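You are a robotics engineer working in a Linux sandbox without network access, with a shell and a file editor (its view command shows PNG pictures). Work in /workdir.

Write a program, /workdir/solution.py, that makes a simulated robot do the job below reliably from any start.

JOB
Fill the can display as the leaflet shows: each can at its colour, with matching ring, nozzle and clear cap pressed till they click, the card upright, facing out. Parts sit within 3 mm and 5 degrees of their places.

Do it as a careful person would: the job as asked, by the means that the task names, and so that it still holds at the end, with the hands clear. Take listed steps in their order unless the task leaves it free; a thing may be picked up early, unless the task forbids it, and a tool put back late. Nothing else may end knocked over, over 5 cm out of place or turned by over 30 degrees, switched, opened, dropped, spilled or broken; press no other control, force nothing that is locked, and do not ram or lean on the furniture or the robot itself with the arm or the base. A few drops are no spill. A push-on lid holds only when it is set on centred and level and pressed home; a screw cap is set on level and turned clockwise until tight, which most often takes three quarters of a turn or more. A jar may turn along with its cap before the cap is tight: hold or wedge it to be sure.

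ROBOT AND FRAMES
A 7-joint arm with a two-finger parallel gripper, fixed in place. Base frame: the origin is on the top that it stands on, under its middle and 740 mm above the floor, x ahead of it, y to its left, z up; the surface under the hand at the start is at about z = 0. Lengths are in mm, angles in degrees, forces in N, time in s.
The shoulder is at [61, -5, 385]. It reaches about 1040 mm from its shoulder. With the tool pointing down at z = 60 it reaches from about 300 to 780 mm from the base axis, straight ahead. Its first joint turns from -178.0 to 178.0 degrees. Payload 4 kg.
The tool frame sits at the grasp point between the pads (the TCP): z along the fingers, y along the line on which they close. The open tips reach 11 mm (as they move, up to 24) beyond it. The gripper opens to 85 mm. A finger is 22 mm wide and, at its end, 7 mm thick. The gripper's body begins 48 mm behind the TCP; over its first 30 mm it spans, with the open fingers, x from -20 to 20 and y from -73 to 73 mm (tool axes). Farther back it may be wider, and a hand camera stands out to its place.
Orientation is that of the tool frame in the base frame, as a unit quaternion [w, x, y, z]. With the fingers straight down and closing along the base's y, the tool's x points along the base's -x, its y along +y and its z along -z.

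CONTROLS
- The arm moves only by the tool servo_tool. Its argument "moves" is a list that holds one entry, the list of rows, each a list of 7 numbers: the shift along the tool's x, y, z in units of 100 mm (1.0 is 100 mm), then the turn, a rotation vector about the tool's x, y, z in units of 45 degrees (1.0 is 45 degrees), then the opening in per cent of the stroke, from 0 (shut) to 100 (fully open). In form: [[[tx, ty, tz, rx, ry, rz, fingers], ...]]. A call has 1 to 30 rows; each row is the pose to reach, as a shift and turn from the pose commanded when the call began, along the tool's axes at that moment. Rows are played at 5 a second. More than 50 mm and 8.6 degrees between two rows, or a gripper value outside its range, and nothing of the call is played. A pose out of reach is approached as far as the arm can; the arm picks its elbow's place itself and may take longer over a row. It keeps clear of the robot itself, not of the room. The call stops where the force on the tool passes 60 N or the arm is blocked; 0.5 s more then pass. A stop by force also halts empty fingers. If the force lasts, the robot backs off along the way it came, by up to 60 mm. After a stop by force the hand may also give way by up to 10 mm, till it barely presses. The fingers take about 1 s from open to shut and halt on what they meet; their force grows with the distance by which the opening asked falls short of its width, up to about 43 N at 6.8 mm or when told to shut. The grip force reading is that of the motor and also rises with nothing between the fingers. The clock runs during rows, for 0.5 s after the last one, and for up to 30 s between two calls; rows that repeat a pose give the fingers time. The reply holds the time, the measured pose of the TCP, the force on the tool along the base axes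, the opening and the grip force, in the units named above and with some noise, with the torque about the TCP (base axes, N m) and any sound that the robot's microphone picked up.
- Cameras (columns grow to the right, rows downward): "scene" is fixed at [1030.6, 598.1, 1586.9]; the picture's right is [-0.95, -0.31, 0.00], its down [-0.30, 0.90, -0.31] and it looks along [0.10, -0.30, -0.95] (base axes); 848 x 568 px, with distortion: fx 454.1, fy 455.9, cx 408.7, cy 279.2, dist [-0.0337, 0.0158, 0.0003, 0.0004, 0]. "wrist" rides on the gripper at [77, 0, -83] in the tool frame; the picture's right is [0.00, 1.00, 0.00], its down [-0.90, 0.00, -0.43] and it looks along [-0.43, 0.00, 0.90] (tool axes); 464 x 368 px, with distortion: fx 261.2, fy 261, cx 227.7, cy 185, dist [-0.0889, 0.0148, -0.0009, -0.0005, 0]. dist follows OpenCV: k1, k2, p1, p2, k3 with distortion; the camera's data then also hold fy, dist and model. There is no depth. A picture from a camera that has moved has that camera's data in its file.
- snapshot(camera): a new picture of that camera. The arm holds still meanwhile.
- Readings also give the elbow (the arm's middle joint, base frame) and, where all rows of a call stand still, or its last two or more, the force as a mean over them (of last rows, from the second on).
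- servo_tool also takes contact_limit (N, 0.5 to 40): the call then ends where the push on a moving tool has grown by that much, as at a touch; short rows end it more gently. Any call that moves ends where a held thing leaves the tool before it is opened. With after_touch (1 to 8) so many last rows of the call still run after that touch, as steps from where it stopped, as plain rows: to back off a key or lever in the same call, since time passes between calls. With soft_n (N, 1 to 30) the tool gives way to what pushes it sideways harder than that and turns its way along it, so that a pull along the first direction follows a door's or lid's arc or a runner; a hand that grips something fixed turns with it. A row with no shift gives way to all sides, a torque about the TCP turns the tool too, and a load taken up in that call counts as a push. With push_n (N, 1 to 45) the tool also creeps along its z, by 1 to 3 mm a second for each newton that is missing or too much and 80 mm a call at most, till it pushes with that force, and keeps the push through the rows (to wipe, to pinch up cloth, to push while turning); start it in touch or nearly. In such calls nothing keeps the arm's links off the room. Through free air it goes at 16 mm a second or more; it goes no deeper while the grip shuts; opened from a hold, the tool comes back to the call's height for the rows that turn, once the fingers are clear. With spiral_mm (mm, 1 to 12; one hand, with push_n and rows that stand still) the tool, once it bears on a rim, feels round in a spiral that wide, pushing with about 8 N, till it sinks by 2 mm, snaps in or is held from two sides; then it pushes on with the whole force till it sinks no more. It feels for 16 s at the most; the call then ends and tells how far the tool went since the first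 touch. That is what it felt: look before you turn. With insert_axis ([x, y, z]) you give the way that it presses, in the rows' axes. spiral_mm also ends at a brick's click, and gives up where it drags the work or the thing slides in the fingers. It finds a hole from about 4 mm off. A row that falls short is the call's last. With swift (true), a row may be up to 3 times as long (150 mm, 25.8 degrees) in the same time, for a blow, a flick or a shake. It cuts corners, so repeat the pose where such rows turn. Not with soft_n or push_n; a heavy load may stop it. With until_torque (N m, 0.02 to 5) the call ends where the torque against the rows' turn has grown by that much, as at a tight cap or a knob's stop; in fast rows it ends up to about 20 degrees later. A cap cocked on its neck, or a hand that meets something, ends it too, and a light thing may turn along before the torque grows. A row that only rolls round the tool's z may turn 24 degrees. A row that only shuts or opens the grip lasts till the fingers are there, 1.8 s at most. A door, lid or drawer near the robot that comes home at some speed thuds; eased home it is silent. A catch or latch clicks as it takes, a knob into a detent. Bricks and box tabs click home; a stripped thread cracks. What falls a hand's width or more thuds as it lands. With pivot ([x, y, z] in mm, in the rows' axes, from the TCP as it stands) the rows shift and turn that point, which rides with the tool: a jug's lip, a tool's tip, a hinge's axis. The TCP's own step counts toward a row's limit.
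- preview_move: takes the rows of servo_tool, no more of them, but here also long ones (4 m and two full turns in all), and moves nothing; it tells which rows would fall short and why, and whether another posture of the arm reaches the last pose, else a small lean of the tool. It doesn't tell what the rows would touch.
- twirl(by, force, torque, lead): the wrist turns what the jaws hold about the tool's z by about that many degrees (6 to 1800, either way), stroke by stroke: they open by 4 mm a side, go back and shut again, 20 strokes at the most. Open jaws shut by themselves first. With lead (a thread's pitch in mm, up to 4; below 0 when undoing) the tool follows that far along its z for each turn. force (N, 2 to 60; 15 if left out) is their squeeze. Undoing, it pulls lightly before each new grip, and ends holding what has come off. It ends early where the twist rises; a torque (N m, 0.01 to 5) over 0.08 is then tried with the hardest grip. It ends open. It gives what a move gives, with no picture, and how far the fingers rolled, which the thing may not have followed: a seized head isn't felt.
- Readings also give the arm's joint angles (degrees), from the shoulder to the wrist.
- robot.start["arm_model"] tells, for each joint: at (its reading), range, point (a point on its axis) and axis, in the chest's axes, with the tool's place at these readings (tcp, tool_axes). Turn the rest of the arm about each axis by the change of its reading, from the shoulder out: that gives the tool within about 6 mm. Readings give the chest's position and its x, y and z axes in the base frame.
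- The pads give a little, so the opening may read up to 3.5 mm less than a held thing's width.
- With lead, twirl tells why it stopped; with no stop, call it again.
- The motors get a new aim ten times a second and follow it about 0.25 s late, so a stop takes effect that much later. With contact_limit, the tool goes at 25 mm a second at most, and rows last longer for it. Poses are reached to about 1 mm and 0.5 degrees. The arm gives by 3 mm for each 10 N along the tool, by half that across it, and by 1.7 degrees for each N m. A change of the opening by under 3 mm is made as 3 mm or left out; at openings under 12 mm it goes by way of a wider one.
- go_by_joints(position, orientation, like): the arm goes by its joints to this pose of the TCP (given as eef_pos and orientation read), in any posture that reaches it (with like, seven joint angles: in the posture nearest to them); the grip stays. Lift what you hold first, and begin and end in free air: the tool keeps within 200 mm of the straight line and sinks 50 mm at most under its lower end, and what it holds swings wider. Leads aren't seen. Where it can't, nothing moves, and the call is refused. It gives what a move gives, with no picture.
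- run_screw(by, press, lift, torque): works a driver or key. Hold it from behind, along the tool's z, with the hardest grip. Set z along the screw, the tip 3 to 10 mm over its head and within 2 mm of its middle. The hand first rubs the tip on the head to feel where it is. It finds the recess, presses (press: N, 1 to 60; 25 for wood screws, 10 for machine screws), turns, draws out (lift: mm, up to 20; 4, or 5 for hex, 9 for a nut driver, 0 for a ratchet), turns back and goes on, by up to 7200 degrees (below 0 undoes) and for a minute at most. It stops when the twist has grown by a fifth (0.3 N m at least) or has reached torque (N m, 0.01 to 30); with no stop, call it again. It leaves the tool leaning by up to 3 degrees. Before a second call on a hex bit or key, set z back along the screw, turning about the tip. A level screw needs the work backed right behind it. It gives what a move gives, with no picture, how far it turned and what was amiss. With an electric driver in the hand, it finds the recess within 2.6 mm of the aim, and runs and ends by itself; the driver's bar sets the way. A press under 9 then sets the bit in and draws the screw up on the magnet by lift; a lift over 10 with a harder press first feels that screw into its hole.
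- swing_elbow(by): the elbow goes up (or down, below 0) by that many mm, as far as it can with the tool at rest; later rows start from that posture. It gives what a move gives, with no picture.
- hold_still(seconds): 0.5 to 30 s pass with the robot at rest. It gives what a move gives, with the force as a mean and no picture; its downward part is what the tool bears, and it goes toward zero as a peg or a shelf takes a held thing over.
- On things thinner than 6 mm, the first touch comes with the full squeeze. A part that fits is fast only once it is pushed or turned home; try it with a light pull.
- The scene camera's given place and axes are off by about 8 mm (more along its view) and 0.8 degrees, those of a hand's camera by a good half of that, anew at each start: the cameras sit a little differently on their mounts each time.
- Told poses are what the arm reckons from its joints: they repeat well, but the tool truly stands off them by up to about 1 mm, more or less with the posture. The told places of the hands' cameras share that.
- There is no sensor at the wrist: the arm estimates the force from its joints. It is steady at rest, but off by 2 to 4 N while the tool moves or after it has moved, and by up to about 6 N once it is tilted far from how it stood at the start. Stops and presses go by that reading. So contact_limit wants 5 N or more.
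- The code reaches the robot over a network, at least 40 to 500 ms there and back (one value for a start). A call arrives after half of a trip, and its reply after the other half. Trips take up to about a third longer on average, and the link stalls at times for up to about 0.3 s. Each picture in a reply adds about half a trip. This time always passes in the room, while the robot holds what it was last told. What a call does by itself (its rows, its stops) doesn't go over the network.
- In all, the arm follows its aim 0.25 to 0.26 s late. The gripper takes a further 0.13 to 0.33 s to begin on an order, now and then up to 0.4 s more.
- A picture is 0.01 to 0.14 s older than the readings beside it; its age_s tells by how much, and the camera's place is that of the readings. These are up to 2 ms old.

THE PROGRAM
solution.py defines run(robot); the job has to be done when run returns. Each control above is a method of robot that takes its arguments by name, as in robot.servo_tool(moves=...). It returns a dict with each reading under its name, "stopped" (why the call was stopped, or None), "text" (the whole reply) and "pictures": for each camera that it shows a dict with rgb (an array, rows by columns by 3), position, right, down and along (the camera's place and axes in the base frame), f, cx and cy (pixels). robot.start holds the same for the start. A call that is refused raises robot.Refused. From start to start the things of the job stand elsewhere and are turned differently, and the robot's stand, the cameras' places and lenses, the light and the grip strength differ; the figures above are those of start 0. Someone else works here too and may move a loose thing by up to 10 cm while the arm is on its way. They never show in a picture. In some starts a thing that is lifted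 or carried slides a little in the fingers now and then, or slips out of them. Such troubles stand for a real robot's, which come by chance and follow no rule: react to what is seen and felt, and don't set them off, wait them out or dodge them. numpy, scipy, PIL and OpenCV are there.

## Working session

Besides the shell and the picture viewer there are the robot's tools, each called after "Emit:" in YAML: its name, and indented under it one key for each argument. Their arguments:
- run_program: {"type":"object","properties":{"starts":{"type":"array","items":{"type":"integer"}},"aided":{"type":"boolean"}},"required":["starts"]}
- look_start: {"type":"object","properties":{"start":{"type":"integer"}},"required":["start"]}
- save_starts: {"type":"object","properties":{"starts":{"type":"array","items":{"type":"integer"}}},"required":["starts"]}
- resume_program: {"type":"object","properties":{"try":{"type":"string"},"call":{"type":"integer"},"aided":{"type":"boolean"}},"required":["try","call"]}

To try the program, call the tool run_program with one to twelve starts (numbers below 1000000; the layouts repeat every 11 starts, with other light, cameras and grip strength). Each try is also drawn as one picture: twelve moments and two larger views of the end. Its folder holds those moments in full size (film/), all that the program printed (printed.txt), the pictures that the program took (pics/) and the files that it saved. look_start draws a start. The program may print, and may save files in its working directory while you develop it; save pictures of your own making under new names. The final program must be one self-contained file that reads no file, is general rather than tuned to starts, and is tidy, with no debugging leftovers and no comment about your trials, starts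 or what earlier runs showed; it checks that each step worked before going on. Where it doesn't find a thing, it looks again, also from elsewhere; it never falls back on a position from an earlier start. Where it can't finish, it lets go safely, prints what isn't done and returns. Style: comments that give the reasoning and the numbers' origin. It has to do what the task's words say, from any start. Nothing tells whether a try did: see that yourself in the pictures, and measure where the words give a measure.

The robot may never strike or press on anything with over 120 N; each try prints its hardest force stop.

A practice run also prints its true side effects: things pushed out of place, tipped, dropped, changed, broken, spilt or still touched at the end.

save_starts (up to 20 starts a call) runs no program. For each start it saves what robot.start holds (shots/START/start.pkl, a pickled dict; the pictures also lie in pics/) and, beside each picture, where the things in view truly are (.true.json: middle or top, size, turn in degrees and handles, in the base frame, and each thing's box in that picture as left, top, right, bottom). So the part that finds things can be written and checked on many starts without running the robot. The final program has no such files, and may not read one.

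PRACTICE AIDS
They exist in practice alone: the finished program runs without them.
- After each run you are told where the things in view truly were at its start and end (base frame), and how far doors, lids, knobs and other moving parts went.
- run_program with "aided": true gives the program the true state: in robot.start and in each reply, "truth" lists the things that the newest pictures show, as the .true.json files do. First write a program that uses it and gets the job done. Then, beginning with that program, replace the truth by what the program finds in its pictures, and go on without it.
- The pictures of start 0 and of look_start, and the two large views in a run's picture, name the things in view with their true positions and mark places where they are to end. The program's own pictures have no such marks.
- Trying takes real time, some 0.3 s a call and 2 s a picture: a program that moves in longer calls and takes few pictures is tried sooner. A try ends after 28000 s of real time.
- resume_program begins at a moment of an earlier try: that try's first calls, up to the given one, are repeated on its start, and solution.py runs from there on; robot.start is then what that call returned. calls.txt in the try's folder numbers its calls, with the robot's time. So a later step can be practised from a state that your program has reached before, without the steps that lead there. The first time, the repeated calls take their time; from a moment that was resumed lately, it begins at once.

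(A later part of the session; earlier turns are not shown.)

View /workdir/my/a.png

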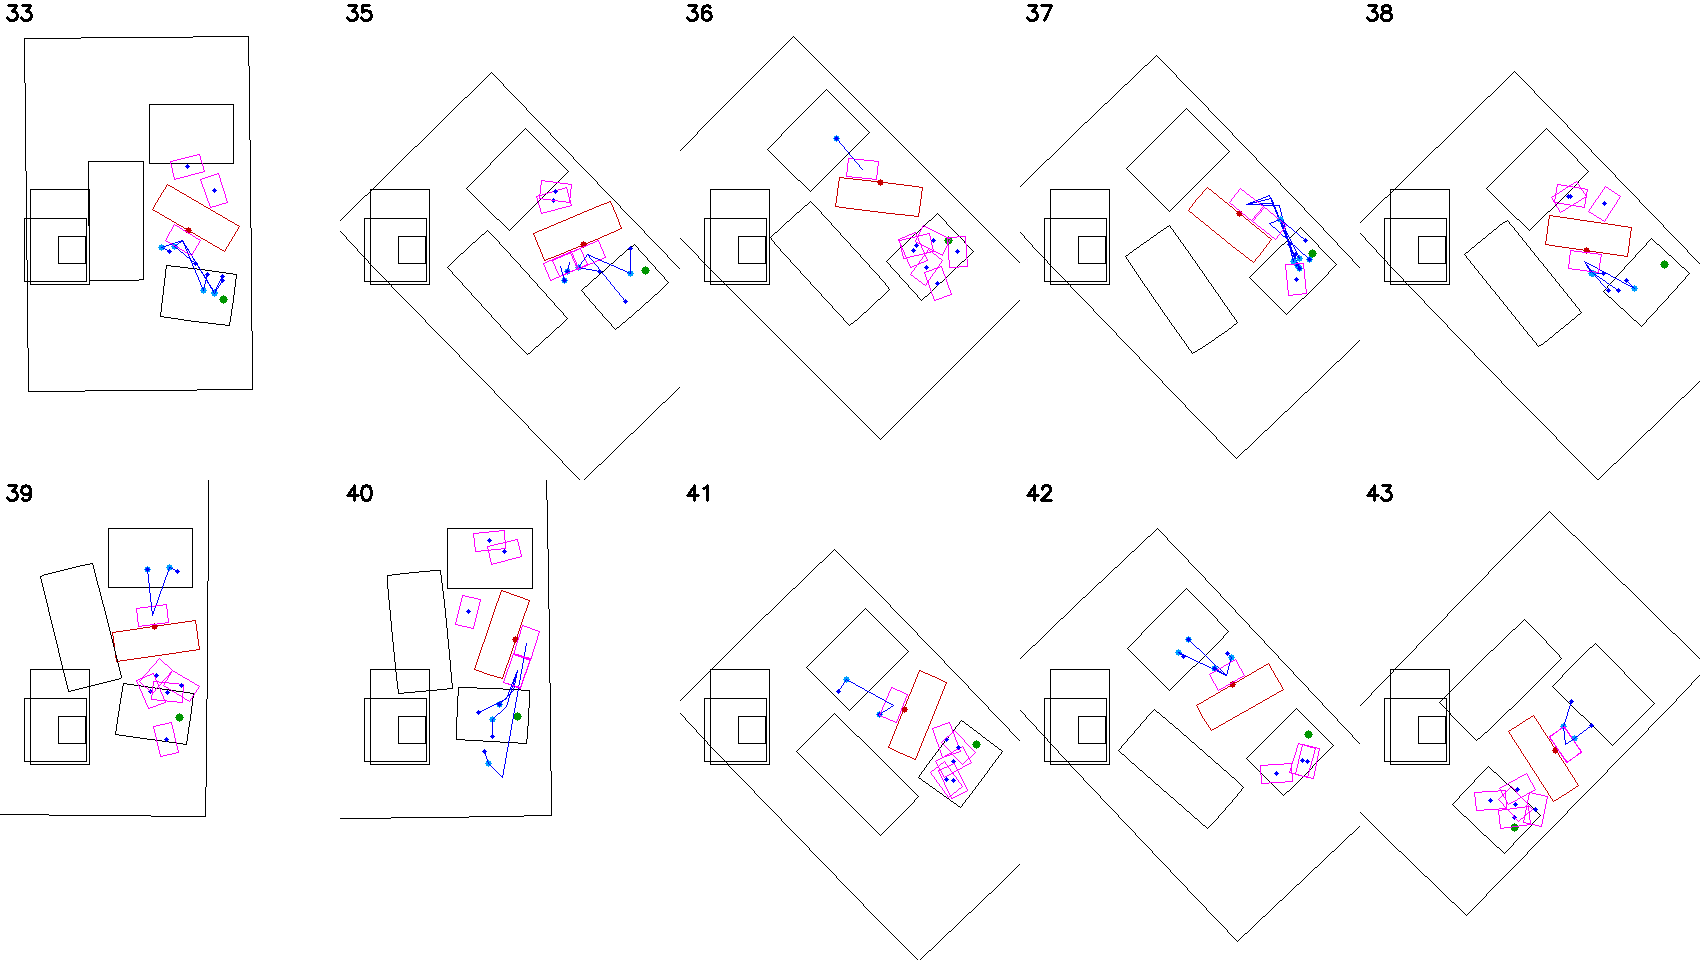

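Emit:
run_program:
  starts: [44,45,46,47,48,49,50,51,52,53,54,55]
  aided: true

```text
start 44: the program ran to its end; ended at 962 s after 573 calls; force stops 0; side effects: none; picture: runs/036_start44/film.png
truly, at the start (base frame, mm): can display holder middle [505.0, 114.0, 15.0], turned -30.0 degrees; red pocket can middle [406.0, -227.0, 71.0], turned 144.0 degrees; yellow pocket can middle [510.0, -186.0, 71.0], turned -177.0 degrees; green pocket can middle [414.0, -133.0, 71.0], turned -153.0 degrees; blue pocket can middle [551.0, -112.0, 71.0], turned -168.0 degrees; display card middle [603.0, -178.0, 41.0], turned 83.0 degrees; red colour ring middle [538.0, 316.0, 14.0], turned 101.0 degrees; spray nozzle middle [605.0, 412.0, 16.0], turned 90.0 degrees; clear overcap middle [619.0, 516.0, 28.0], turned 80.0 degrees; yellow colour ring middle [366.0, 293.0, 6.0], turned 81.0 degrees; spray nozzle middle [528.0, 412.0, 16.0], turned 90.0 degrees; clear overcap middle [534.0, 460.0, 28.0], turned 177.0 degrees; green colour ring middle [653.0, 432.0, 11.0], turned -86.0 degrees; spray nozzle middle [500.0, 415.0, 16.0], turned 170.0 degrees; clear overcap middle [384.0, 565.0, 20.0], turned 106.0 degrees; blue colour ring middle [464.0, 327.0, 14.0], turned 139.0 degrees
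truly, at the end (base frame, mm): can display holder middle [506.0, 114.0, 15.0], turned -30.0 degrees; red pocket can middle [421.0, 185.0, 71.0], turned -145.0 degrees; yellow pocket can middle [484.0, 148.0, 71.0], turned -170.0 degrees; green pocket can middle [546.0, 112.0, 71.0], turned -112.0 degrees; blue pocket can middle [608.0, 75.0, 71.0], turned -135.0 degrees; display card middle [486.0, 80.0, 41.0], turned -30.0 degrees; red colour ring middle [421.0, 185.0, 118.0], turned 104.0 degrees; spray nozzle middle [608.0, 75.0, 134.0], turned 70.0 degrees; clear overcap middle [608.0, 75.0, 128.0], turned 44.0 degrees; yellow colour ring middle [484.0, 148.0, 118.0], turned 8.0 degrees; spray nozzle middle [546.0, 112.0, 134.0], turned 19.0 degrees; clear overcap middle [546.0, 112.0, 128.0], turned 149.0 degrees; green colour ring middle [546.0, 112.0, 118.0], turned -12.0 degrees; spray nozzle middle [484.0, 148.0, 134.0], turned 170.0 degrees; clear overcap middle [484.0, 148.0, 128.0], turned 66.0 degrees; blue colour ring middle [608.0, 75.0, 118.0], turned 118.0 degrees
the cap is no longer where it was; trying again
The display is filled.

start 45: the program ran to its end; ended at 1383 s after 612 calls; force stops 0; side effects: none; picture: runs/036_start45/film.png
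truly, at the start (base frame, mm): can display holder middle [682.0, 90.0, 15.0], turned 124.0 degrees; red pocket can middle [806.0, -217.0, 71.0], turned -42.0 degrees; yellow pocket can middle [874.0, -147.0, 71.0], turned -116.0 degrees; green pocket can middle [656.0, -76.0, 22.0], turned -136.0 degrees; blue pocket can middle [787.0, -94.0, 71.0], turned -129.0 degrees; display card middle [909.0, -89.0, 41.0], turned 135.0 degrees; red colour ring middle [506.0, 250.0, 14.0], turned 57.0 degrees; spray nozzle middle [526.0, 330.0, 16.0], turned 135.0 degrees; clear overcap middle [467.0, 406.0, 28.0], turned 160.0 degrees; yellow colour ring middle [415.0, 88.0, 14.0], turned 93.0 degrees; spray nozzle middle [471.0, 276.0, 16.0], turned 135.0 degrees; clear overcap middle [407.0, 346.0, 28.0], turned -92.0 degrees; green colour ring middle [571.0, 285.0, 14.0], turned 135.0 degrees; spray nozzle middle [417.0, 222.0, 16.0], turned 135.0 degrees; clear overcap middle [298.0, 317.0, 20.0], turned -173.0 degrees; blue colour ring middle [455.0, 196.0, 14.0], turned -60.0 degrees
truly, at the end (base frame, mm): can display holder middle [683.0, 90.0, 15.0], turned 124.0 degrees; red pocket can middle [728.0, -10.0, 71.0], turned -22.0 degrees; yellow pocket can middle [688.0, 50.0, 71.0], turned -140.0 degrees; green pocket can middle [648.0, 110.0, 71.0], turned 69.0 degrees; blue pocket can middle [608.0, 170.0, 71.0], turned -140.0 degrees; display card middle [715.0, 113.0, 41.0], turned 124.0 degrees; red colour ring middle [728.0, -10.0, 118.0], turned 70.0 degrees; spray nozzle middle [608.0, 170.0, 134.0], turned 115.0 degrees; clear overcap middle [608.0, 170.0, 128.0], turned 98.0 degrees; yellow colour ring middle [688.0, 50.0, 118.0], turned 87.0 degrees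; spray nozzle middle [648.0, 110.0, 134.0], turned 98.0 degrees; clear overcap middle [648.0, 110.0, 128.0], turned -145.0 degrees; green colour ring middle [648.0, 110.0, 118.0], turned 117.0 degrees; spray nozzle middle [688.0, 50.0, 134.0], turned 102.0 degrees; clear overcap middle [688.0, 50.0, 128.0], turned 109.0 degrees; blue colour ring middle [608.0, 170.0, 118.0], turned -35.0 degrees
The display is filled.

start 46: the program ran to its end; ended at 1078 s after 598 calls; force stops 0; side effects: none; picture: runs/036_start46/film.png
truly, at the start (base frame, mm): can display holder middle [656.0, 69.0, 15.0], turned 23.0 degrees; red pocket can middle [778.0, -256.0, 71.0], turned 157.0 degrees; yellow pocket can middle [881.0, -172.0, 71.0], turned -46.0 degrees; green pocket can middle [743.0, -154.0, 71.0], turned -139.0 degrees; blue pocket can middle [787.0, -73.0, 71.0], turned -101.0 degrees; display card middle [898.0, -73.0, 41.0], turned 131.0 degrees; red colour ring middle [568.0, 200.0, 6.0], turned 72.0 degrees; spray nozzle middle [526.0, 330.0, 16.0], turned 135.0 degrees; clear overcap middle [453.0, 411.0, 28.0], turned 47.0 degrees; yellow colour ring middle [438.0, 87.0, 11.0], turned -14.0 degrees; spray nozzle middle [458.0, 235.0, 16.0], turned -43.0 degrees; clear overcap middle [356.0, 372.0, 20.0], turned 61.0 degrees; green colour ring middle [595.0, 267.0, 14.0], turned -142.0 degrees; spray nozzle middle [417.0, 222.0, 16.0], turned 135.0 degrees; clear overcap middle [244.0, 238.0, 23.0], turned 69.0 degrees; blue colour ring middle [479.0, 148.0, 14.0], turned 142.0 degrees
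truly, at the end (base frame, mm): can display holder middle [656.0, 69.0, 15.0], turned 23.0 degrees; red pocket can middle [550.0, 44.0, 71.0], turned 150.0 degrees; yellow pocket can middle [616.0, 72.0, 71.0], turned -139.0 degrees; green pocket can middle [683.0, 99.0, 71.0], turned -128.0 degrees; blue pocket can middle [749.0, 127.0, 71.0], turned -87.0 degrees; display card middle [671.0, 32.0, 41.0], turned 23.0 degrees; red colour ring middle [550.0, 44.0, 118.0], turned 126.0 degrees; spray nozzle middle [749.0, 127.0, 134.0], turned 100.0 degrees; clear overcap middle [749.0, 127.0, 128.0], turned 1.0 degrees; yellow colour ring middle [616.0, 72.0, 118.0], turned 51.0 degrees; spray nozzle middle [683.0, 99.0, 134.0], turned -63.0 degrees; clear overcap middle [683.0, 99.0, 128.0], turned 13.0 degrees; green colour ring middle [683.0, 99.0, 118.0], turned -157.0 degrees; spray nozzle middle [616.0, 72.0, 134.0], turned 117.0 degrees; clear overcap middle [616.0, 72.0, 128.0], turned 76.0 degrees; blue colour ring middle [749.0, 127.0, 118.0], turned 132.0 degrees
The display is filled.

start 47: the program ran to its end; ended at 1639 s after 772 calls; force stops 0; side effects: none; picture: runs/036_start47/film.png
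truly, at the start (base frame, mm): can display holder middle [517.0, 191.0, 15.0], turned 173.0 degrees; red pocket can middle [699.0, -146.0, 71.0], turned 173.0 degrees; yellow pocket can middle [775.0, -70.0, 71.0], turned 113.0 degrees; green pocket can middle [616.0, -49.0, 71.0], turned -137.0 degrees; blue pocket can middle [664.0, 2.0, 71.0], turned 79.0 degrees; display card middle [768.0, 36.0, 41.0], turned 133.0 degrees; red colour ring middle [375.0, 372.0, 14.0], turned 135.0 degrees; spray nozzle middle [384.0, 472.0, 16.0], turned 135.0 degrees; clear overcap middle [173.0, 462.0, 20.0], turned -32.0 degrees; yellow colour ring middle [266.0, 263.0, 14.0], turned 135.0 degrees; spray nozzle middle [322.0, 449.0, 16.0], turned -38.0 degrees; clear overcap middle [278.0, 470.0, 28.0], turned 135.0 degrees; green colour ring middle [449.0, 453.0, 14.0], turned -109.0 degrees; spray nozzle middle [270.0, 354.0, 16.0], turned 67.0 degrees; clear overcap middle [314.0, 530.0, 28.0], turned -164.0 degrees; blue colour ring middle [321.0, 318.0, 14.0], turned 135.0 degrees
truly, at the end (base frame, mm): can display holder middle [517.0, 191.0, 15.0], turned 173.0 degrees; red pocket can middle [622.0, 160.0, 71.0], turned -154.0 degrees; yellow pocket can middle [551.0, 169.0, 71.0], turned 137.0 degrees; green pocket can middle [479.0, 178.0, 71.0], turned -118.0 degrees; blue pocket can middle [408.0, 186.0, 71.0], turned 99.0 degrees; display card middle [522.0, 232.0, 41.0], turned 173.0 degrees; red colour ring middle [622.0, 160.0, 118.0], turned 108.0 degrees; clear overcap middle [551.0, 169.0, 128.0], turned 10.0 degrees; yellow colour ring middle [551.0, 169.0, 118.0], turned 112.0 degrees; clear overcap middle [479.0, 178.0, 128.0], turned 100.0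 degrees; green colour ring middle [479.0, 178.0, 118.0], turned -133.0 degrees; clear overcap middle [408.0, 186.0, 128.0], turned 150.0 degrees; blue colour ring middle [408.0, 186.0, 118.0], turned 106.0 degrees; clear overcap middle [622.0, 160.0, 128.0], turned 158.0 degrees; first print browser page middle [-180.0, 516.0, 553.0], turned to -44.0 degrees (shut -55.0, open 55.0)
truly, parts that move: first print browser page turns from -55 (shut) to 55 (open) degrees: -44 at the start, -44 to -44 on the way, -44 at the end
the card did not stay in its place; trying again
the hand finds no room to take the card; trying again
    np.put_along_axis(weights, (values + (weights > 0)).argmax(0)[None], 0, 0)
                               ~~~~~~~~~~~~~~~~~~~~~~~~~~~~~~~^^^
ValueError: attempt to get argmax of an empty sequence

start 48: the program ran to its end; ended at 1379 s after 633 calls; force stops 0; side effects: none; picture: runs/036_start48/film.png
truly, at the start (base frame, mm): can display holder middle [557.0, 91.0, 15.0], turned 141.0 degrees; red pocket can middle [763.0, -201.0, 71.0], turned 144.0 degrees; yellow pocket can middle [820.0, -102.0, 71.0], turned -136.0 degrees; green pocket can middle [684.0, -85.0, 71.0], turned 131.0 degrees; blue pocket can middle [761.0, -42.0, 71.0], turned -136.0 degrees; display card middle [851.0, -12.0, 41.0], turned 134.0 degrees; red colour ring middle [456.0, 267.0, 14.0], turned -95.0 degrees; spray nozzle middle [380.0, 405.0, 16.0], turned -117.0 degrees; clear overcap middle [322.0, 421.0, 28.0], turned -65.0 degrees; yellow colour ring middle [337.0, 193.0, 14.0], turned 135.0 degrees; spray nozzle middle [365.0, 342.0, 16.0], turned 5.0 degrees; clear overcap middle [351.0, 505.0, 20.0], turned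 -123.0 degrees; green colour ring middle [525.0, 340.0, 14.0], turned 41.0 degrees; spray nozzle middle [352.0, 280.0, 16.0], turned -172.0 degrees; clear overcap middle [204.0, 359.0, 20.0], turned 63.0 degrees; blue colour ring middle [390.0, 237.0, 14.0], turned -129.0 degrees
truly, at the end (base frame, mm): can display holder middle [557.0, 90.0, 15.0], turned 141.0 degrees; red pocket can middle [630.0, 9.0, 71.0], turned 170.0 degrees; yellow pocket can middle [574.0, 54.0, 71.0], turned -136.0 degrees; green pocket can middle [518.0, 99.0, 71.0], turned 140.0 degrees; blue pocket can middle [462.0, 144.0, 71.0], turned -132.0 degrees; display card middle [583.0, 121.0, 41.0], turned 141.0 degrees; red colour ring middle [630.0, 9.0, 118.0], turned -159.0 degrees; spray nozzle middle [462.0, 144.0, 134.0], turned -86.0 degrees; clear overcap middle [518.0, 99.0, 128.0], turned -121.0 degrees; yellow colour ring middle [574.0, 54.0, 118.0], turned 104.0 degrees; spray nozzle middle [518.0, 99.0, 134.0], turned -33.0 degrees; clear overcap middle [462.0, 144.0, 128.0], turned -177.0 degrees; green colour ring middle [518.0, 99.0, 118.0], turned 15.0 degrees; spray nozzle middle [574.0, 54.0, 134.0], turned 148.0 degrees; clear overcap middle [574.0, 54.0, 128.0], turned -14.0 degrees; blue colour ring middle [462.0, 144.0, 118.0], turned -106.0 degrees
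the nozzle is no longer where it was; trying again
the card did not stay in its place; trying again
the hand finds no room to take the card; trying again
the hand finds no room to take the card; trying again
the hand finds no room to take the card; trying again
the hand finds no room to take the card; trying again
the hand finds no room to take the card; trying again
the hand finds no room to take the card; trying again
Stopped: the card could not be fitted.
Not done: card.

start 49: the program ran to its end; ended at 911 s after 404 calls; force stops 0; side effects: none; picture: runs/036_start49/film.png
truly, at the start (base frame, mm): can display holder middle [622.0, 51.0, 15.0], turned -8.0 degrees; red pocket can middle [819.0, -225.0, 71.0], turned 79.0 degrees; yellow pocket can middle [889.0, -305.0, 63.0], turned 169.0 degrees; green pocket can middle [741.0, -165.0, 71.0], turned 121.0 degrees; blue pocket can middle [790.0, -103.0, 71.0], turned 162.0 degrees; display card middle [896.0, -50.0, 41.0], turned 138.0 degrees; red colour ring middle [511.0, 221.0, 14.0], turned 17.0 degrees; spray nozzle middle [526.0, 330.0, 16.0], turned 135.0 degrees; clear overcap middle [432.0, 406.0, 26.0], turned -29.0 degrees; yellow colour ring middle [383.0, 117.0, 14.0], turned 27.0 degrees; spray nozzle middle [501.0, 296.0, 16.0], turned -47.0 degrees; clear overcap middle [296.0, 313.0, 20.0], turned -146.0 degrees; green colour ring middle [628.0, 283.0, 10.0], turned 44.0 degrees; spray nozzle middle [422.0, 197.0, 16.0], turned 162.0 degrees; clear overcap middle [363.0, 257.0, 28.0], turned 49.0 degrees; blue colour ring middle [448.0, 151.0, 14.0], turned -83.0 degrees
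truly, at the end (base frame, mm): can display holder middle [622.0, 51.0, 15.0], turned -8.0 degrees; red pocket can middle [518.0, 83.0, 71.0], turned -117.0 degrees; yellow pocket can middle [589.0, 73.0, 71.0], turned -168.0 degrees; green pocket can middle [660.0, 64.0, 71.0], turned 137.0 degrees; blue pocket can middle [732.0, 54.0, 71.0], turned 171.0 degrees; display card middle [896.0, -50.0, 41.0], turned 138.0 degrees; red colour ring middle [518.0, 83.0, 118.0], turned -6.0 degrees; spray nozzle middle [526.0, 330.0, 16.0], turned 135.0 degrees; clear overcap middle [432.0, 406.0, 26.0], turned -29.0 degrees; yellow colour ring middle [589.0, 73.0, 118.0], turned 12.0 degrees; spray nozzle middle [501.0, 296.0, 16.0], turned -47.0 degrees; clear overcap middle [296.0, 313.0, 20.0], turned -146.0 degrees; green colour ring middle [660.0, 64.0, 118.0], turned 53.0 degrees; spray nozzle middle [422.0, 197.0, 16.0], turned 162.0 degrees; clear overcap middle [363.0, 257.0, 28.0], turned 49.0 degrees; blue colour ring middle [732.0, 54.0, 118.0], turned -66.0 degrees
the nozzle is no longer where it was; trying again
    np.put_along_axis(weights, (values + (weights > 0)).argmax(0)[None], 0, 0)
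                               ~~~~~~~~~~~~~~~~~~~~~~~~~~~~~~~^^^
ValueError: attempt to get argmax of an empty sequence

start 50: the program ran to its end; ended at 1447 s after 728 calls; force stops 0; side effects: none; picture: runs/036_start50/film.png
truly, at the start (base frame, mm): can display holder middle [362.0, 320.0, 15.0], turned -172.0 degrees; red pocket can middle [254.0, 0.0, 71.0], turned -35.0 degrees; yellow pocket can middle [356.0, 13.0, 71.0], turned 172.0 degrees; green pocket can middle [273.0, 140.0, 71.0], turned -53.0 degrees; blue pocket can middle [353.0, 144.0, 71.0], turned 148.0 degrees; display card middle [446.0, 43.0, 41.0], turned 82.0 degrees; red colour ring middle [401.0, 561.0, 14.0], turned 88.0 degrees; spray nozzle middle [455.0, 612.0, 16.0], turned 90.0 degrees; clear overcap middle [292.0, 761.0, 20.0], turned -63.0 degrees; yellow colour ring middle [215.0, 527.0, 14.0], turned -49.0 degrees; spray nozzle middle [378.0, 612.0, 16.0], turned 90.0 degrees; clear overcap middle [379.0, 686.0, 28.0], turned 90.0 degrees; green colour ring middle [502.0, 549.0, 11.0], turned 165.0 degrees; spray nozzle middle [301.0, 612.0, 16.0], turned 90.0 degrees; clear overcap middle [452.0, 683.0, 28.0], turned -146.0 degrees; blue colour ring middle [301.0, 548.0, 14.0], turned 90.0 degrees
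truly, at the end (base frame, mm): can display holder middle [362.0, 320.0, 15.0], turned -172.0 degrees; red pocket can middle [472.0, 317.0, 71.0], turned 14.0 degrees; yellow pocket can middle [400.0, 307.0, 71.0], turned -152.0 degrees; green pocket can middle [329.0, 297.0, 71.0], turned -39.0 degrees; blue pocket can middle [258.0, 287.0, 71.0], turned 162.0 degrees; display card middle [356.0, 359.0, 41.0], turned -172.0 degrees; red colour ring middle [472.0, 317.0, 118.0], turned 56.0 degrees; spray nozzle middle [258.0, 287.0, 134.0], turned 80.0 degrees; clear overcap middle [258.0, 287.0, 128.0], turned -131.0 degrees; yellow colour ring middle [400.0, 307.0, 118.0], turned -93.0 degrees; spray nozzle middle [329.0, 297.0, 134.0], turned 85.0 degrees; clear overcap middle [400.0, 307.0, 128.0], turned 95.0 degrees; green colour ring middle [329.0, 297.0, 118.0], turned 35.0 degrees; spray nozzle middle [400.0, 307.0, 134.0], turned 61.0 degrees; clear overcap middle [329.0, 297.0, 128.0], turned 62.0 degrees; blue colour ring middle [258.0, 287.0, 118.0], turned 82.0 degrees
the red ring slipped out of the fingers; trying again
the cap slipped out of the fingers; trying again
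the card did not stay in its place; trying again
the hand finds no room to take the card; trying again
the hand finds no room to take the card; trying again
the hand finds no room to take the card; trying again
the hand finds no room to take the card; trying again
the hand finds no room to take the card; trying again
the hand finds no room to take the card; trying again
Stopped: the card could not be fitted.
Not done: card.

start 51: the program ran to its end; ended at 1232 s after 707 calls; force stops 0; side effects: none; picture: runs/036_start51/film.png
truly, at the start (base frame, mm): can display holder middle [384.0, 344.0, 15.0], turned 71.0 degrees; red pocket can middle [281.0, -119.0, 22.0], turned -179.0 degrees; yellow pocket can middle [363.0, -72.0, 63.0], turned 46.0 degrees; green pocket can middle [267.0, 132.0, 71.0], turned 137.0 degrees; blue pocket can middle [392.0, 132.0, 71.0], turned 112.0 degrees; display card middle [441.0, 49.0, 41.0], turned 87.0 degrees; red colour ring middle [364.0, 550.0, 14.0], turned -74.0 degrees; spray nozzle middle [456.0, 612.0, 16.0], turned 90.0 degrees; clear overcap middle [415.0, 759.0, 20.0], turned 4.0 degrees; yellow colour ring middle [225.0, 548.0, 14.0], turned 90.0 degrees; spray nozzle middle [369.0, 617.0, 16.0], turned 145.0 degrees; clear overcap middle [456.0, 693.0, 28.0], turned 5.0 degrees; green colour ring middle [456.0, 548.0, 14.0], turned 90.0 degrees; spray nozzle middle [302.0, 612.0, 16.0], turned 90.0 degrees; clear overcap middle [254.0, 676.0, 28.0], turned -45.0 degrees; blue colour ring middle [302.0, 548.0, 14.0], turned 90.0 degrees
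truly, at the end (base frame, mm): can display holder middle [384.0, 344.0, 15.0], turned 71.0 degrees; red pocket can middle [332.0, 248.0, 71.0], turned -151.0 degrees; yellow pocket can middle [356.0, 317.0, 71.0], turned 108.0 degrees; green pocket can middle [379.0, 385.0, 71.0], turned 159.0 degrees; blue pocket can middle [402.0, 453.0, 71.0], turned 152.0 degrees; display card middle [423.0, 331.0, 41.0], turned 71.0 degrees; red colour ring middle [332.0, 248.0, 118.0], turned -88.0 degrees; spray nozzle middle [402.0, 453.0, 134.0], turned 91.0 degrees; clear overcap middle [402.0, 453.0, 128.0], turned -171.0 degrees; yellow colour ring middle [356.0, 317.0, 118.0], turned 55.0 degrees; spray nozzle middle [379.0, 385.0, 134.0], turned 142.0 degrees; clear overcap middle [379.0, 385.0, 128.0], turned 13.0 degrees; green colour ring middle [379.0, 385.0, 118.0], turned 91.0 degrees; spray nozzle middle [356.0, 317.0, 134.0], turned 65.0 degrees; clear overcap middle [356.0, 317.0, 128.0], turned -71.0 degrees; blue colour ring middle [402.0, 453.0, 118.0], turned 112.0 degrees
the arm did not get through (None); trying again
the card did not stay in its place; trying again
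the hand finds no room to take the card; trying again
the hand finds no room to take the card; trying again
the hand finds no room to take the card; trying again
the hand finds no room to take the card; trying again
the hand finds no room to take the card; trying again
the hand finds no room to take the card; trying again
Stopped: the card could not be fitted.
Not done: card.

start 52: the program ran to its end; ended at 1424 s after 729 calls; force stops 0; side effects: none; picture: runs/036_start52/film.png
truly, at the start (base frame, mm): can display holder middle [655.0, 55.0, 15.0], turned -112.0 degrees; red pocket can middle [822.0, -254.0, 71.0], turned -3.0 degrees; yellow pocket can middle [878.0, -170.0, 71.0], turned 26.0 degrees; green pocket can middle [719.0, -143.0, 71.0], turned 118.0 degrees; blue pocket can middle [770.0, -80.0, 71.0], turned 101.0 degrees; display card middle [867.0, -50.0, 41.0], turned 144.0 degrees; red colour ring middle [541.0, 241.0, 14.0], turned -13.0 degrees; spray nozzle middle [526.0, 330.0, 16.0], turned 135.0 degrees; clear overcap middle [425.0, 437.0, 20.0], turned 101.0 degrees; yellow colour ring middle [428.0, 76.0, 10.0], turned 149.0 degrees; spray nozzle middle [431.0, 266.0, 16.0], turned -141.0 degrees; clear overcap middle [419.0, 328.0, 28.0], turned 135.0 degrees; green colour ring middle [623.0, 285.0, 11.0], turned -120.0 degrees; spray nozzle middle [448.0, 199.0, 16.0], turned -63.0 degrees; clear overcap middle [251.0, 249.0, 20.0], turned -97.0 degrees; blue colour ring middle [530.0, 139.0, 6.0], turned -53.0 degrees
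truly, at the end (base frame, mm): can display holder middle [655.0, 55.0, 15.0], turned -112.0 degrees; red pocket can middle [713.0, 148.0, 71.0], turned 21.0 degrees; yellow pocket can middle [686.0, 81.0, 71.0], turned 89.0 degrees; green pocket can middle [658.0, 15.0, 71.0], turned 128.0 degrees; blue pocket can middle [631.0, -52.0, 71.0], turned 125.0 degrees; display card middle [617.0, 70.0, 41.0], turned -112.0 degrees; red colour ring middle [713.0, 148.0, 118.0], turned -38.0 degrees; spray nozzle middle [631.0, -52.0, 134.0], turned 99.0 degrees; clear overcap middle [631.0, -52.0, 128.0], turned 78.0 degrees; yellow colour ring middle [686.0, 81.0, 118.0], turned 144.0 degrees; spray nozzle middle [658.0, 15.0, 134.0], turned 138.0 degrees; clear overcap middle [658.0, 15.0, 128.0], turned 111.0 degrees; green colour ring middle [658.0, 15.0, 118.0], turned -117.0 degrees; spray nozzle middle [686.0, 81.0, 134.0], turned -77.0 degrees; clear overcap middle [686.0, 81.0, 128.0], turned -51.0 degrees; blue colour ring middle [631.0, -52.0, 118.0], turned -61.0 degrees
the yellow ring is no longer where it was; trying again
the card did not stay in its place; trying again
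the hand finds no room to take the card; trying again
the hand finds no room to take the card; trying again
the hand finds no room to take the card; trying again
the hand finds no room to take the card; trying again
the hand finds no room to take the card; trying again
the hand finds no room to take the card; trying again
Stopped: the card could not be fitted.
Not done: card.

start 53: the program ran to its end; ended at 976 s after 592 calls; force stops 0; side effects: none; picture: runs/036_start53/film.png
truly, at the start (base frame, mm): can display holder middle [592.0, 116.0, 15.0], turned -150.0 degrees; red pocket can middle [822.0, -307.0, 22.0], turned 43.0 degrees; yellow pocket can middle [833.0, -211.0, 63.0], turned -49.0 degrees; green pocket can middle [677.0, -131.0, 71.0], turned 142.0 degrees; blue pocket can middle [748.0, -48.0, 71.0], turned -135.0 degrees; display card middle [838.0, -18.0, 41.0], turned 135.0 degrees; red colour ring middle [446.0, 301.0, 14.0], turned 135.0 degrees; clear overcap middle [392.0, 471.0, 28.0], turned -150.0 degrees; yellow colour ring middle [360.0, 118.0, 6.0], turned 42.0 degrees; clear overcap middle [268.0, 392.0, 25.0], turned 12.0 degrees; green colour ring middle [517.0, 408.0, 10.0], turned 34.0 degrees; spray nozzle middle [366.0, 282.0, 16.0], turned 131.0 degrees; clear overcap middle [180.0, 344.0, 20.0], turned -179.0 degrees; blue colour ring middle [400.0, 203.0, 12.0], turned -24.0 degrees; spray nozzle middle [279.0, 204.0, 16.0], turned 152.0 degrees; clear overcap middle [219.0, 176.0, 20.0], turned -108.0 degrees
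truly, at the end (base frame, mm): can display holder middle [592.0, 117.0, 15.0], turned -150.0 degrees; red pocket can middle [694.0, 156.0, 71.0], turned 60.0 degrees; yellow pocket can middle [632.0, 119.0, 71.0], turned 11.0 degrees; green pocket can middle [570.0, 83.0, 71.0], turned 168.0 degrees; blue pocket can middle [508.0, 47.0, 71.0], turned -136.0 degrees; display card middle [838.0, -18.0, 41.0], turned 135.0 degrees; red colour ring middle [446.0, 301.0, 14.0], turned 135.0 degrees; spray nozzle middle [438.0, 421.0, 16.0], turned -150.0 degrees; clear overcap middle [392.0, 471.0, 28.0], turned -150.0 degrees; yellow colour ring middle [632.0, 119.0, 118.0], turned -2.0 degrees; spray nozzle middle [383.0, 378.0, 16.0], turned 49.0 degrees; clear overcap middle [268.0, 392.0, 25.0], turned 12.0 degrees; green colour ring middle [517.0, 408.0, 10.0], turned 34.0 degrees; spray nozzle middle [366.0, 282.0, 16.0], turned 131.0 degrees; clear overcap middle [180.0, 344.0, 20.0], turned -179.0 degrees; blue colour ring middle [508.0, 47.0, 118.0], turned 78.0 degrees
the blue ring slipped out of the fingers; trying again
the blue ring did not click; trying again
the blue ring did not click; trying again
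the blue ring did not click; trying again
the blue ring did not click; trying again
the blue ring did not click; trying again
the blue ring did not click; trying again
Stopped: the blue ring could not be fitted.
Not done: red ring, green ring, blue ring, nozzle, nozzle, nozzle, nozzle, cap, cap, cap, cap, card.

start 54: the program ran to its end; ended at 1039 s after 615 calls; force stops 0; side effects: none; picture: runs/036_start54/film.png
truly, at the start (base frame, mm): can display holder middle [461.0, -103.0, 15.0], turned 123.0 degrees; red pocket can middle [191.0, -244.0, 71.0], turned -101.0 degrees; yellow pocket can middle [120.0, -306.0, 63.0], turned -113.0 degrees; green pocket can middle [260.0, -205.0, 71.0], turned 137.0 degrees; blue pocket can middle [321.0, -240.0, 71.0], turned -19.0 degrees; display card middle [354.0, -351.0, 41.0], turned 47.0 degrees; red colour ring middle [635.0, 33.0, 14.0], turned -23.0 degrees; spray nozzle middle [755.0, 40.0, 16.0], turned 45.0 degrees; clear overcap middle [805.0, 142.0, 28.0], turned -173.0 degrees; yellow colour ring middle [546.0, 158.0, 14.0], turned 45.0 degrees; spray nozzle middle [741.0, 95.0, 16.0], turned -28.0 degrees; clear overcap middle [674.0, 223.0, 28.0], turned 60.0 degrees; green colour ring middle [675.0, -30.0, 11.0], turned 19.0 degrees; spray nozzle middle [649.0, 171.0, 16.0], turned -73.0 degrees; clear overcap middle [769.0, 245.0, 20.0], turned -171.0 degrees; blue colour ring middle [600.0, 118.0, 14.0], turned -134.0 degrees
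truly, at the end (base frame, mm): can display holder middle [462.0, -103.0, 15.0], turned 123.0 degrees; red pocket can middle [505.0, -204.0, 71.0], turned -47.0 degrees; yellow pocket can middle [466.0, -142.0, 71.0], turned -72.0 degrees; green pocket can middle [427.0, -83.0, 71.0], turned 164.0 degrees; blue pocket can middle [389.0, -21.0, 71.0], turned -10.0 degrees; display card middle [496.0, -81.0, 41.0], turned 123.0 degrees; red colour ring middle [505.0, -204.0, 118.0], turned -56.0 degrees; spray nozzle middle [389.0, -21.0, 134.0], turned 39.0 degrees; clear overcap middle [389.0, -21.0, 128.0], turned 75.0 degrees; yellow colour ring middle [466.0, -142.0, 118.0], turned 31.0 degrees; spray nozzle middle [427.0, -83.0, 134.0], turned -54.0 degrees; clear overcap middle [466.0, -142.0, 128.0], turned 22.0 degrees; green colour ring middle [427.0, -83.0, 118.0], turned -39.0 degrees; spray nozzle middle [505.0, -204.0, 134.0], turned -166.0 degrees; clear overcap middle [427.0, -83.0, 128.0], turned 99.0 degrees; blue colour ring middle [389.0, -21.0, 118.0], turned -141.0 degrees
the cap is no longer where it was; trying again
the card did not stay in its place; trying again
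the hand finds no room to take the card; trying again
the hand finds no room to take the card; trying again
the hand finds no room to take the card; trying again
the hand finds no room to take the card; trying again
the hand finds no room to take the card; trying again
the hand finds no room to take the card; trying again
Stopped: the card could not be fitted.
Not done: card.

start 55: the program ran to its end; ended at 1103 s after 583 calls; force stops 0; side effects: none; picture: runs/036_start55/film.png
truly, at the start (base frame, mm): can display holder middle [505.0, 114.0, 15.0], turned -30.0 degrees; red pocket can middle [406.0, -227.0, 71.0], turned 144.0 degrees; yellow pocket can middle [510.0, -186.0, 71.0], turned -177.0 degrees; green pocket can middle [414.0, -133.0, 71.0], turned -153.0 degrees; blue pocket can middle [551.0, -112.0, 71.0], turned -168.0 degrees; display card middle [603.0, -178.0, 41.0], turned 83.0 degrees; red colour ring middle [538.0, 316.0, 14.0], turned 101.0 degrees; clear overcap middle [619.0, 516.0, 28.0], turned 80.0 degrees; yellow colour ring middle [366.0, 293.0, 6.0], turned 81.0 degrees; clear overcap middle [534.0, 460.0, 28.0], turned 177.0 degrees; green colour ring middle [653.0, 432.0, 11.0], turned -86.0 degrees; clear overcap middle [384.0, 565.0, 20.0], turned 106.0 degrees; blue colour ring middle [464.0, 327.0, 14.0], turned 139.0 degrees; spray nozzle middle [374.0, 412.0, 16.0], turned 90.0 degrees; clear overcap middle [246.0, 374.0, 20.0], turned -7.0 degrees; can board middle [514.0, -166.0, 10.0], turned 83.0 degrees
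truly, at the end (base frame, mm): can display holder middle [506.0, 114.0, 15.0], turned -30.0 degrees; red pocket can middle [422.0, 185.0, 71.0], turned -145.0 degrees; yellow pocket can middle [484.0, 149.0, 71.0], turned -158.0 degrees; green pocket can middle [546.0, 112.0, 71.0], turned -123.0 degrees; blue pocket can middle [607.0, 75.0, 71.0], turned -149.0 degrees; display card middle [485.0, 79.0, 41.0], turned -30.0 degrees; red colour ring middle [422.0, 185.0, 118.0], turned 103.0 degrees; spray nozzle middle [607.0, 75.0, 134.0], turned 72.0 degrees; clear overcap middle [607.0, 75.0, 128.0], turned -96.0 degrees; yellow colour ring middle [484.0, 149.0, 118.0], turned 1.0 degrees; spray nozzle middle [546.0, 112.0, 134.0], turned 16.0 degrees; clear overcap middle [546.0, 112.0, 128.0], turned 141.0 degrees; green colour ring middle [546.0, 112.0, 118.0], turned -8.0 degrees; spray nozzle middle [484.0, 149.0, 134.0], turned 158.0 degrees; clear overcap middle [484.0, 149.0, 128.0], turned 65.0 degrees; blue colour ring middle [607.0, 75.0, 118.0], turned 120.0 degrees
The display is filled.
```

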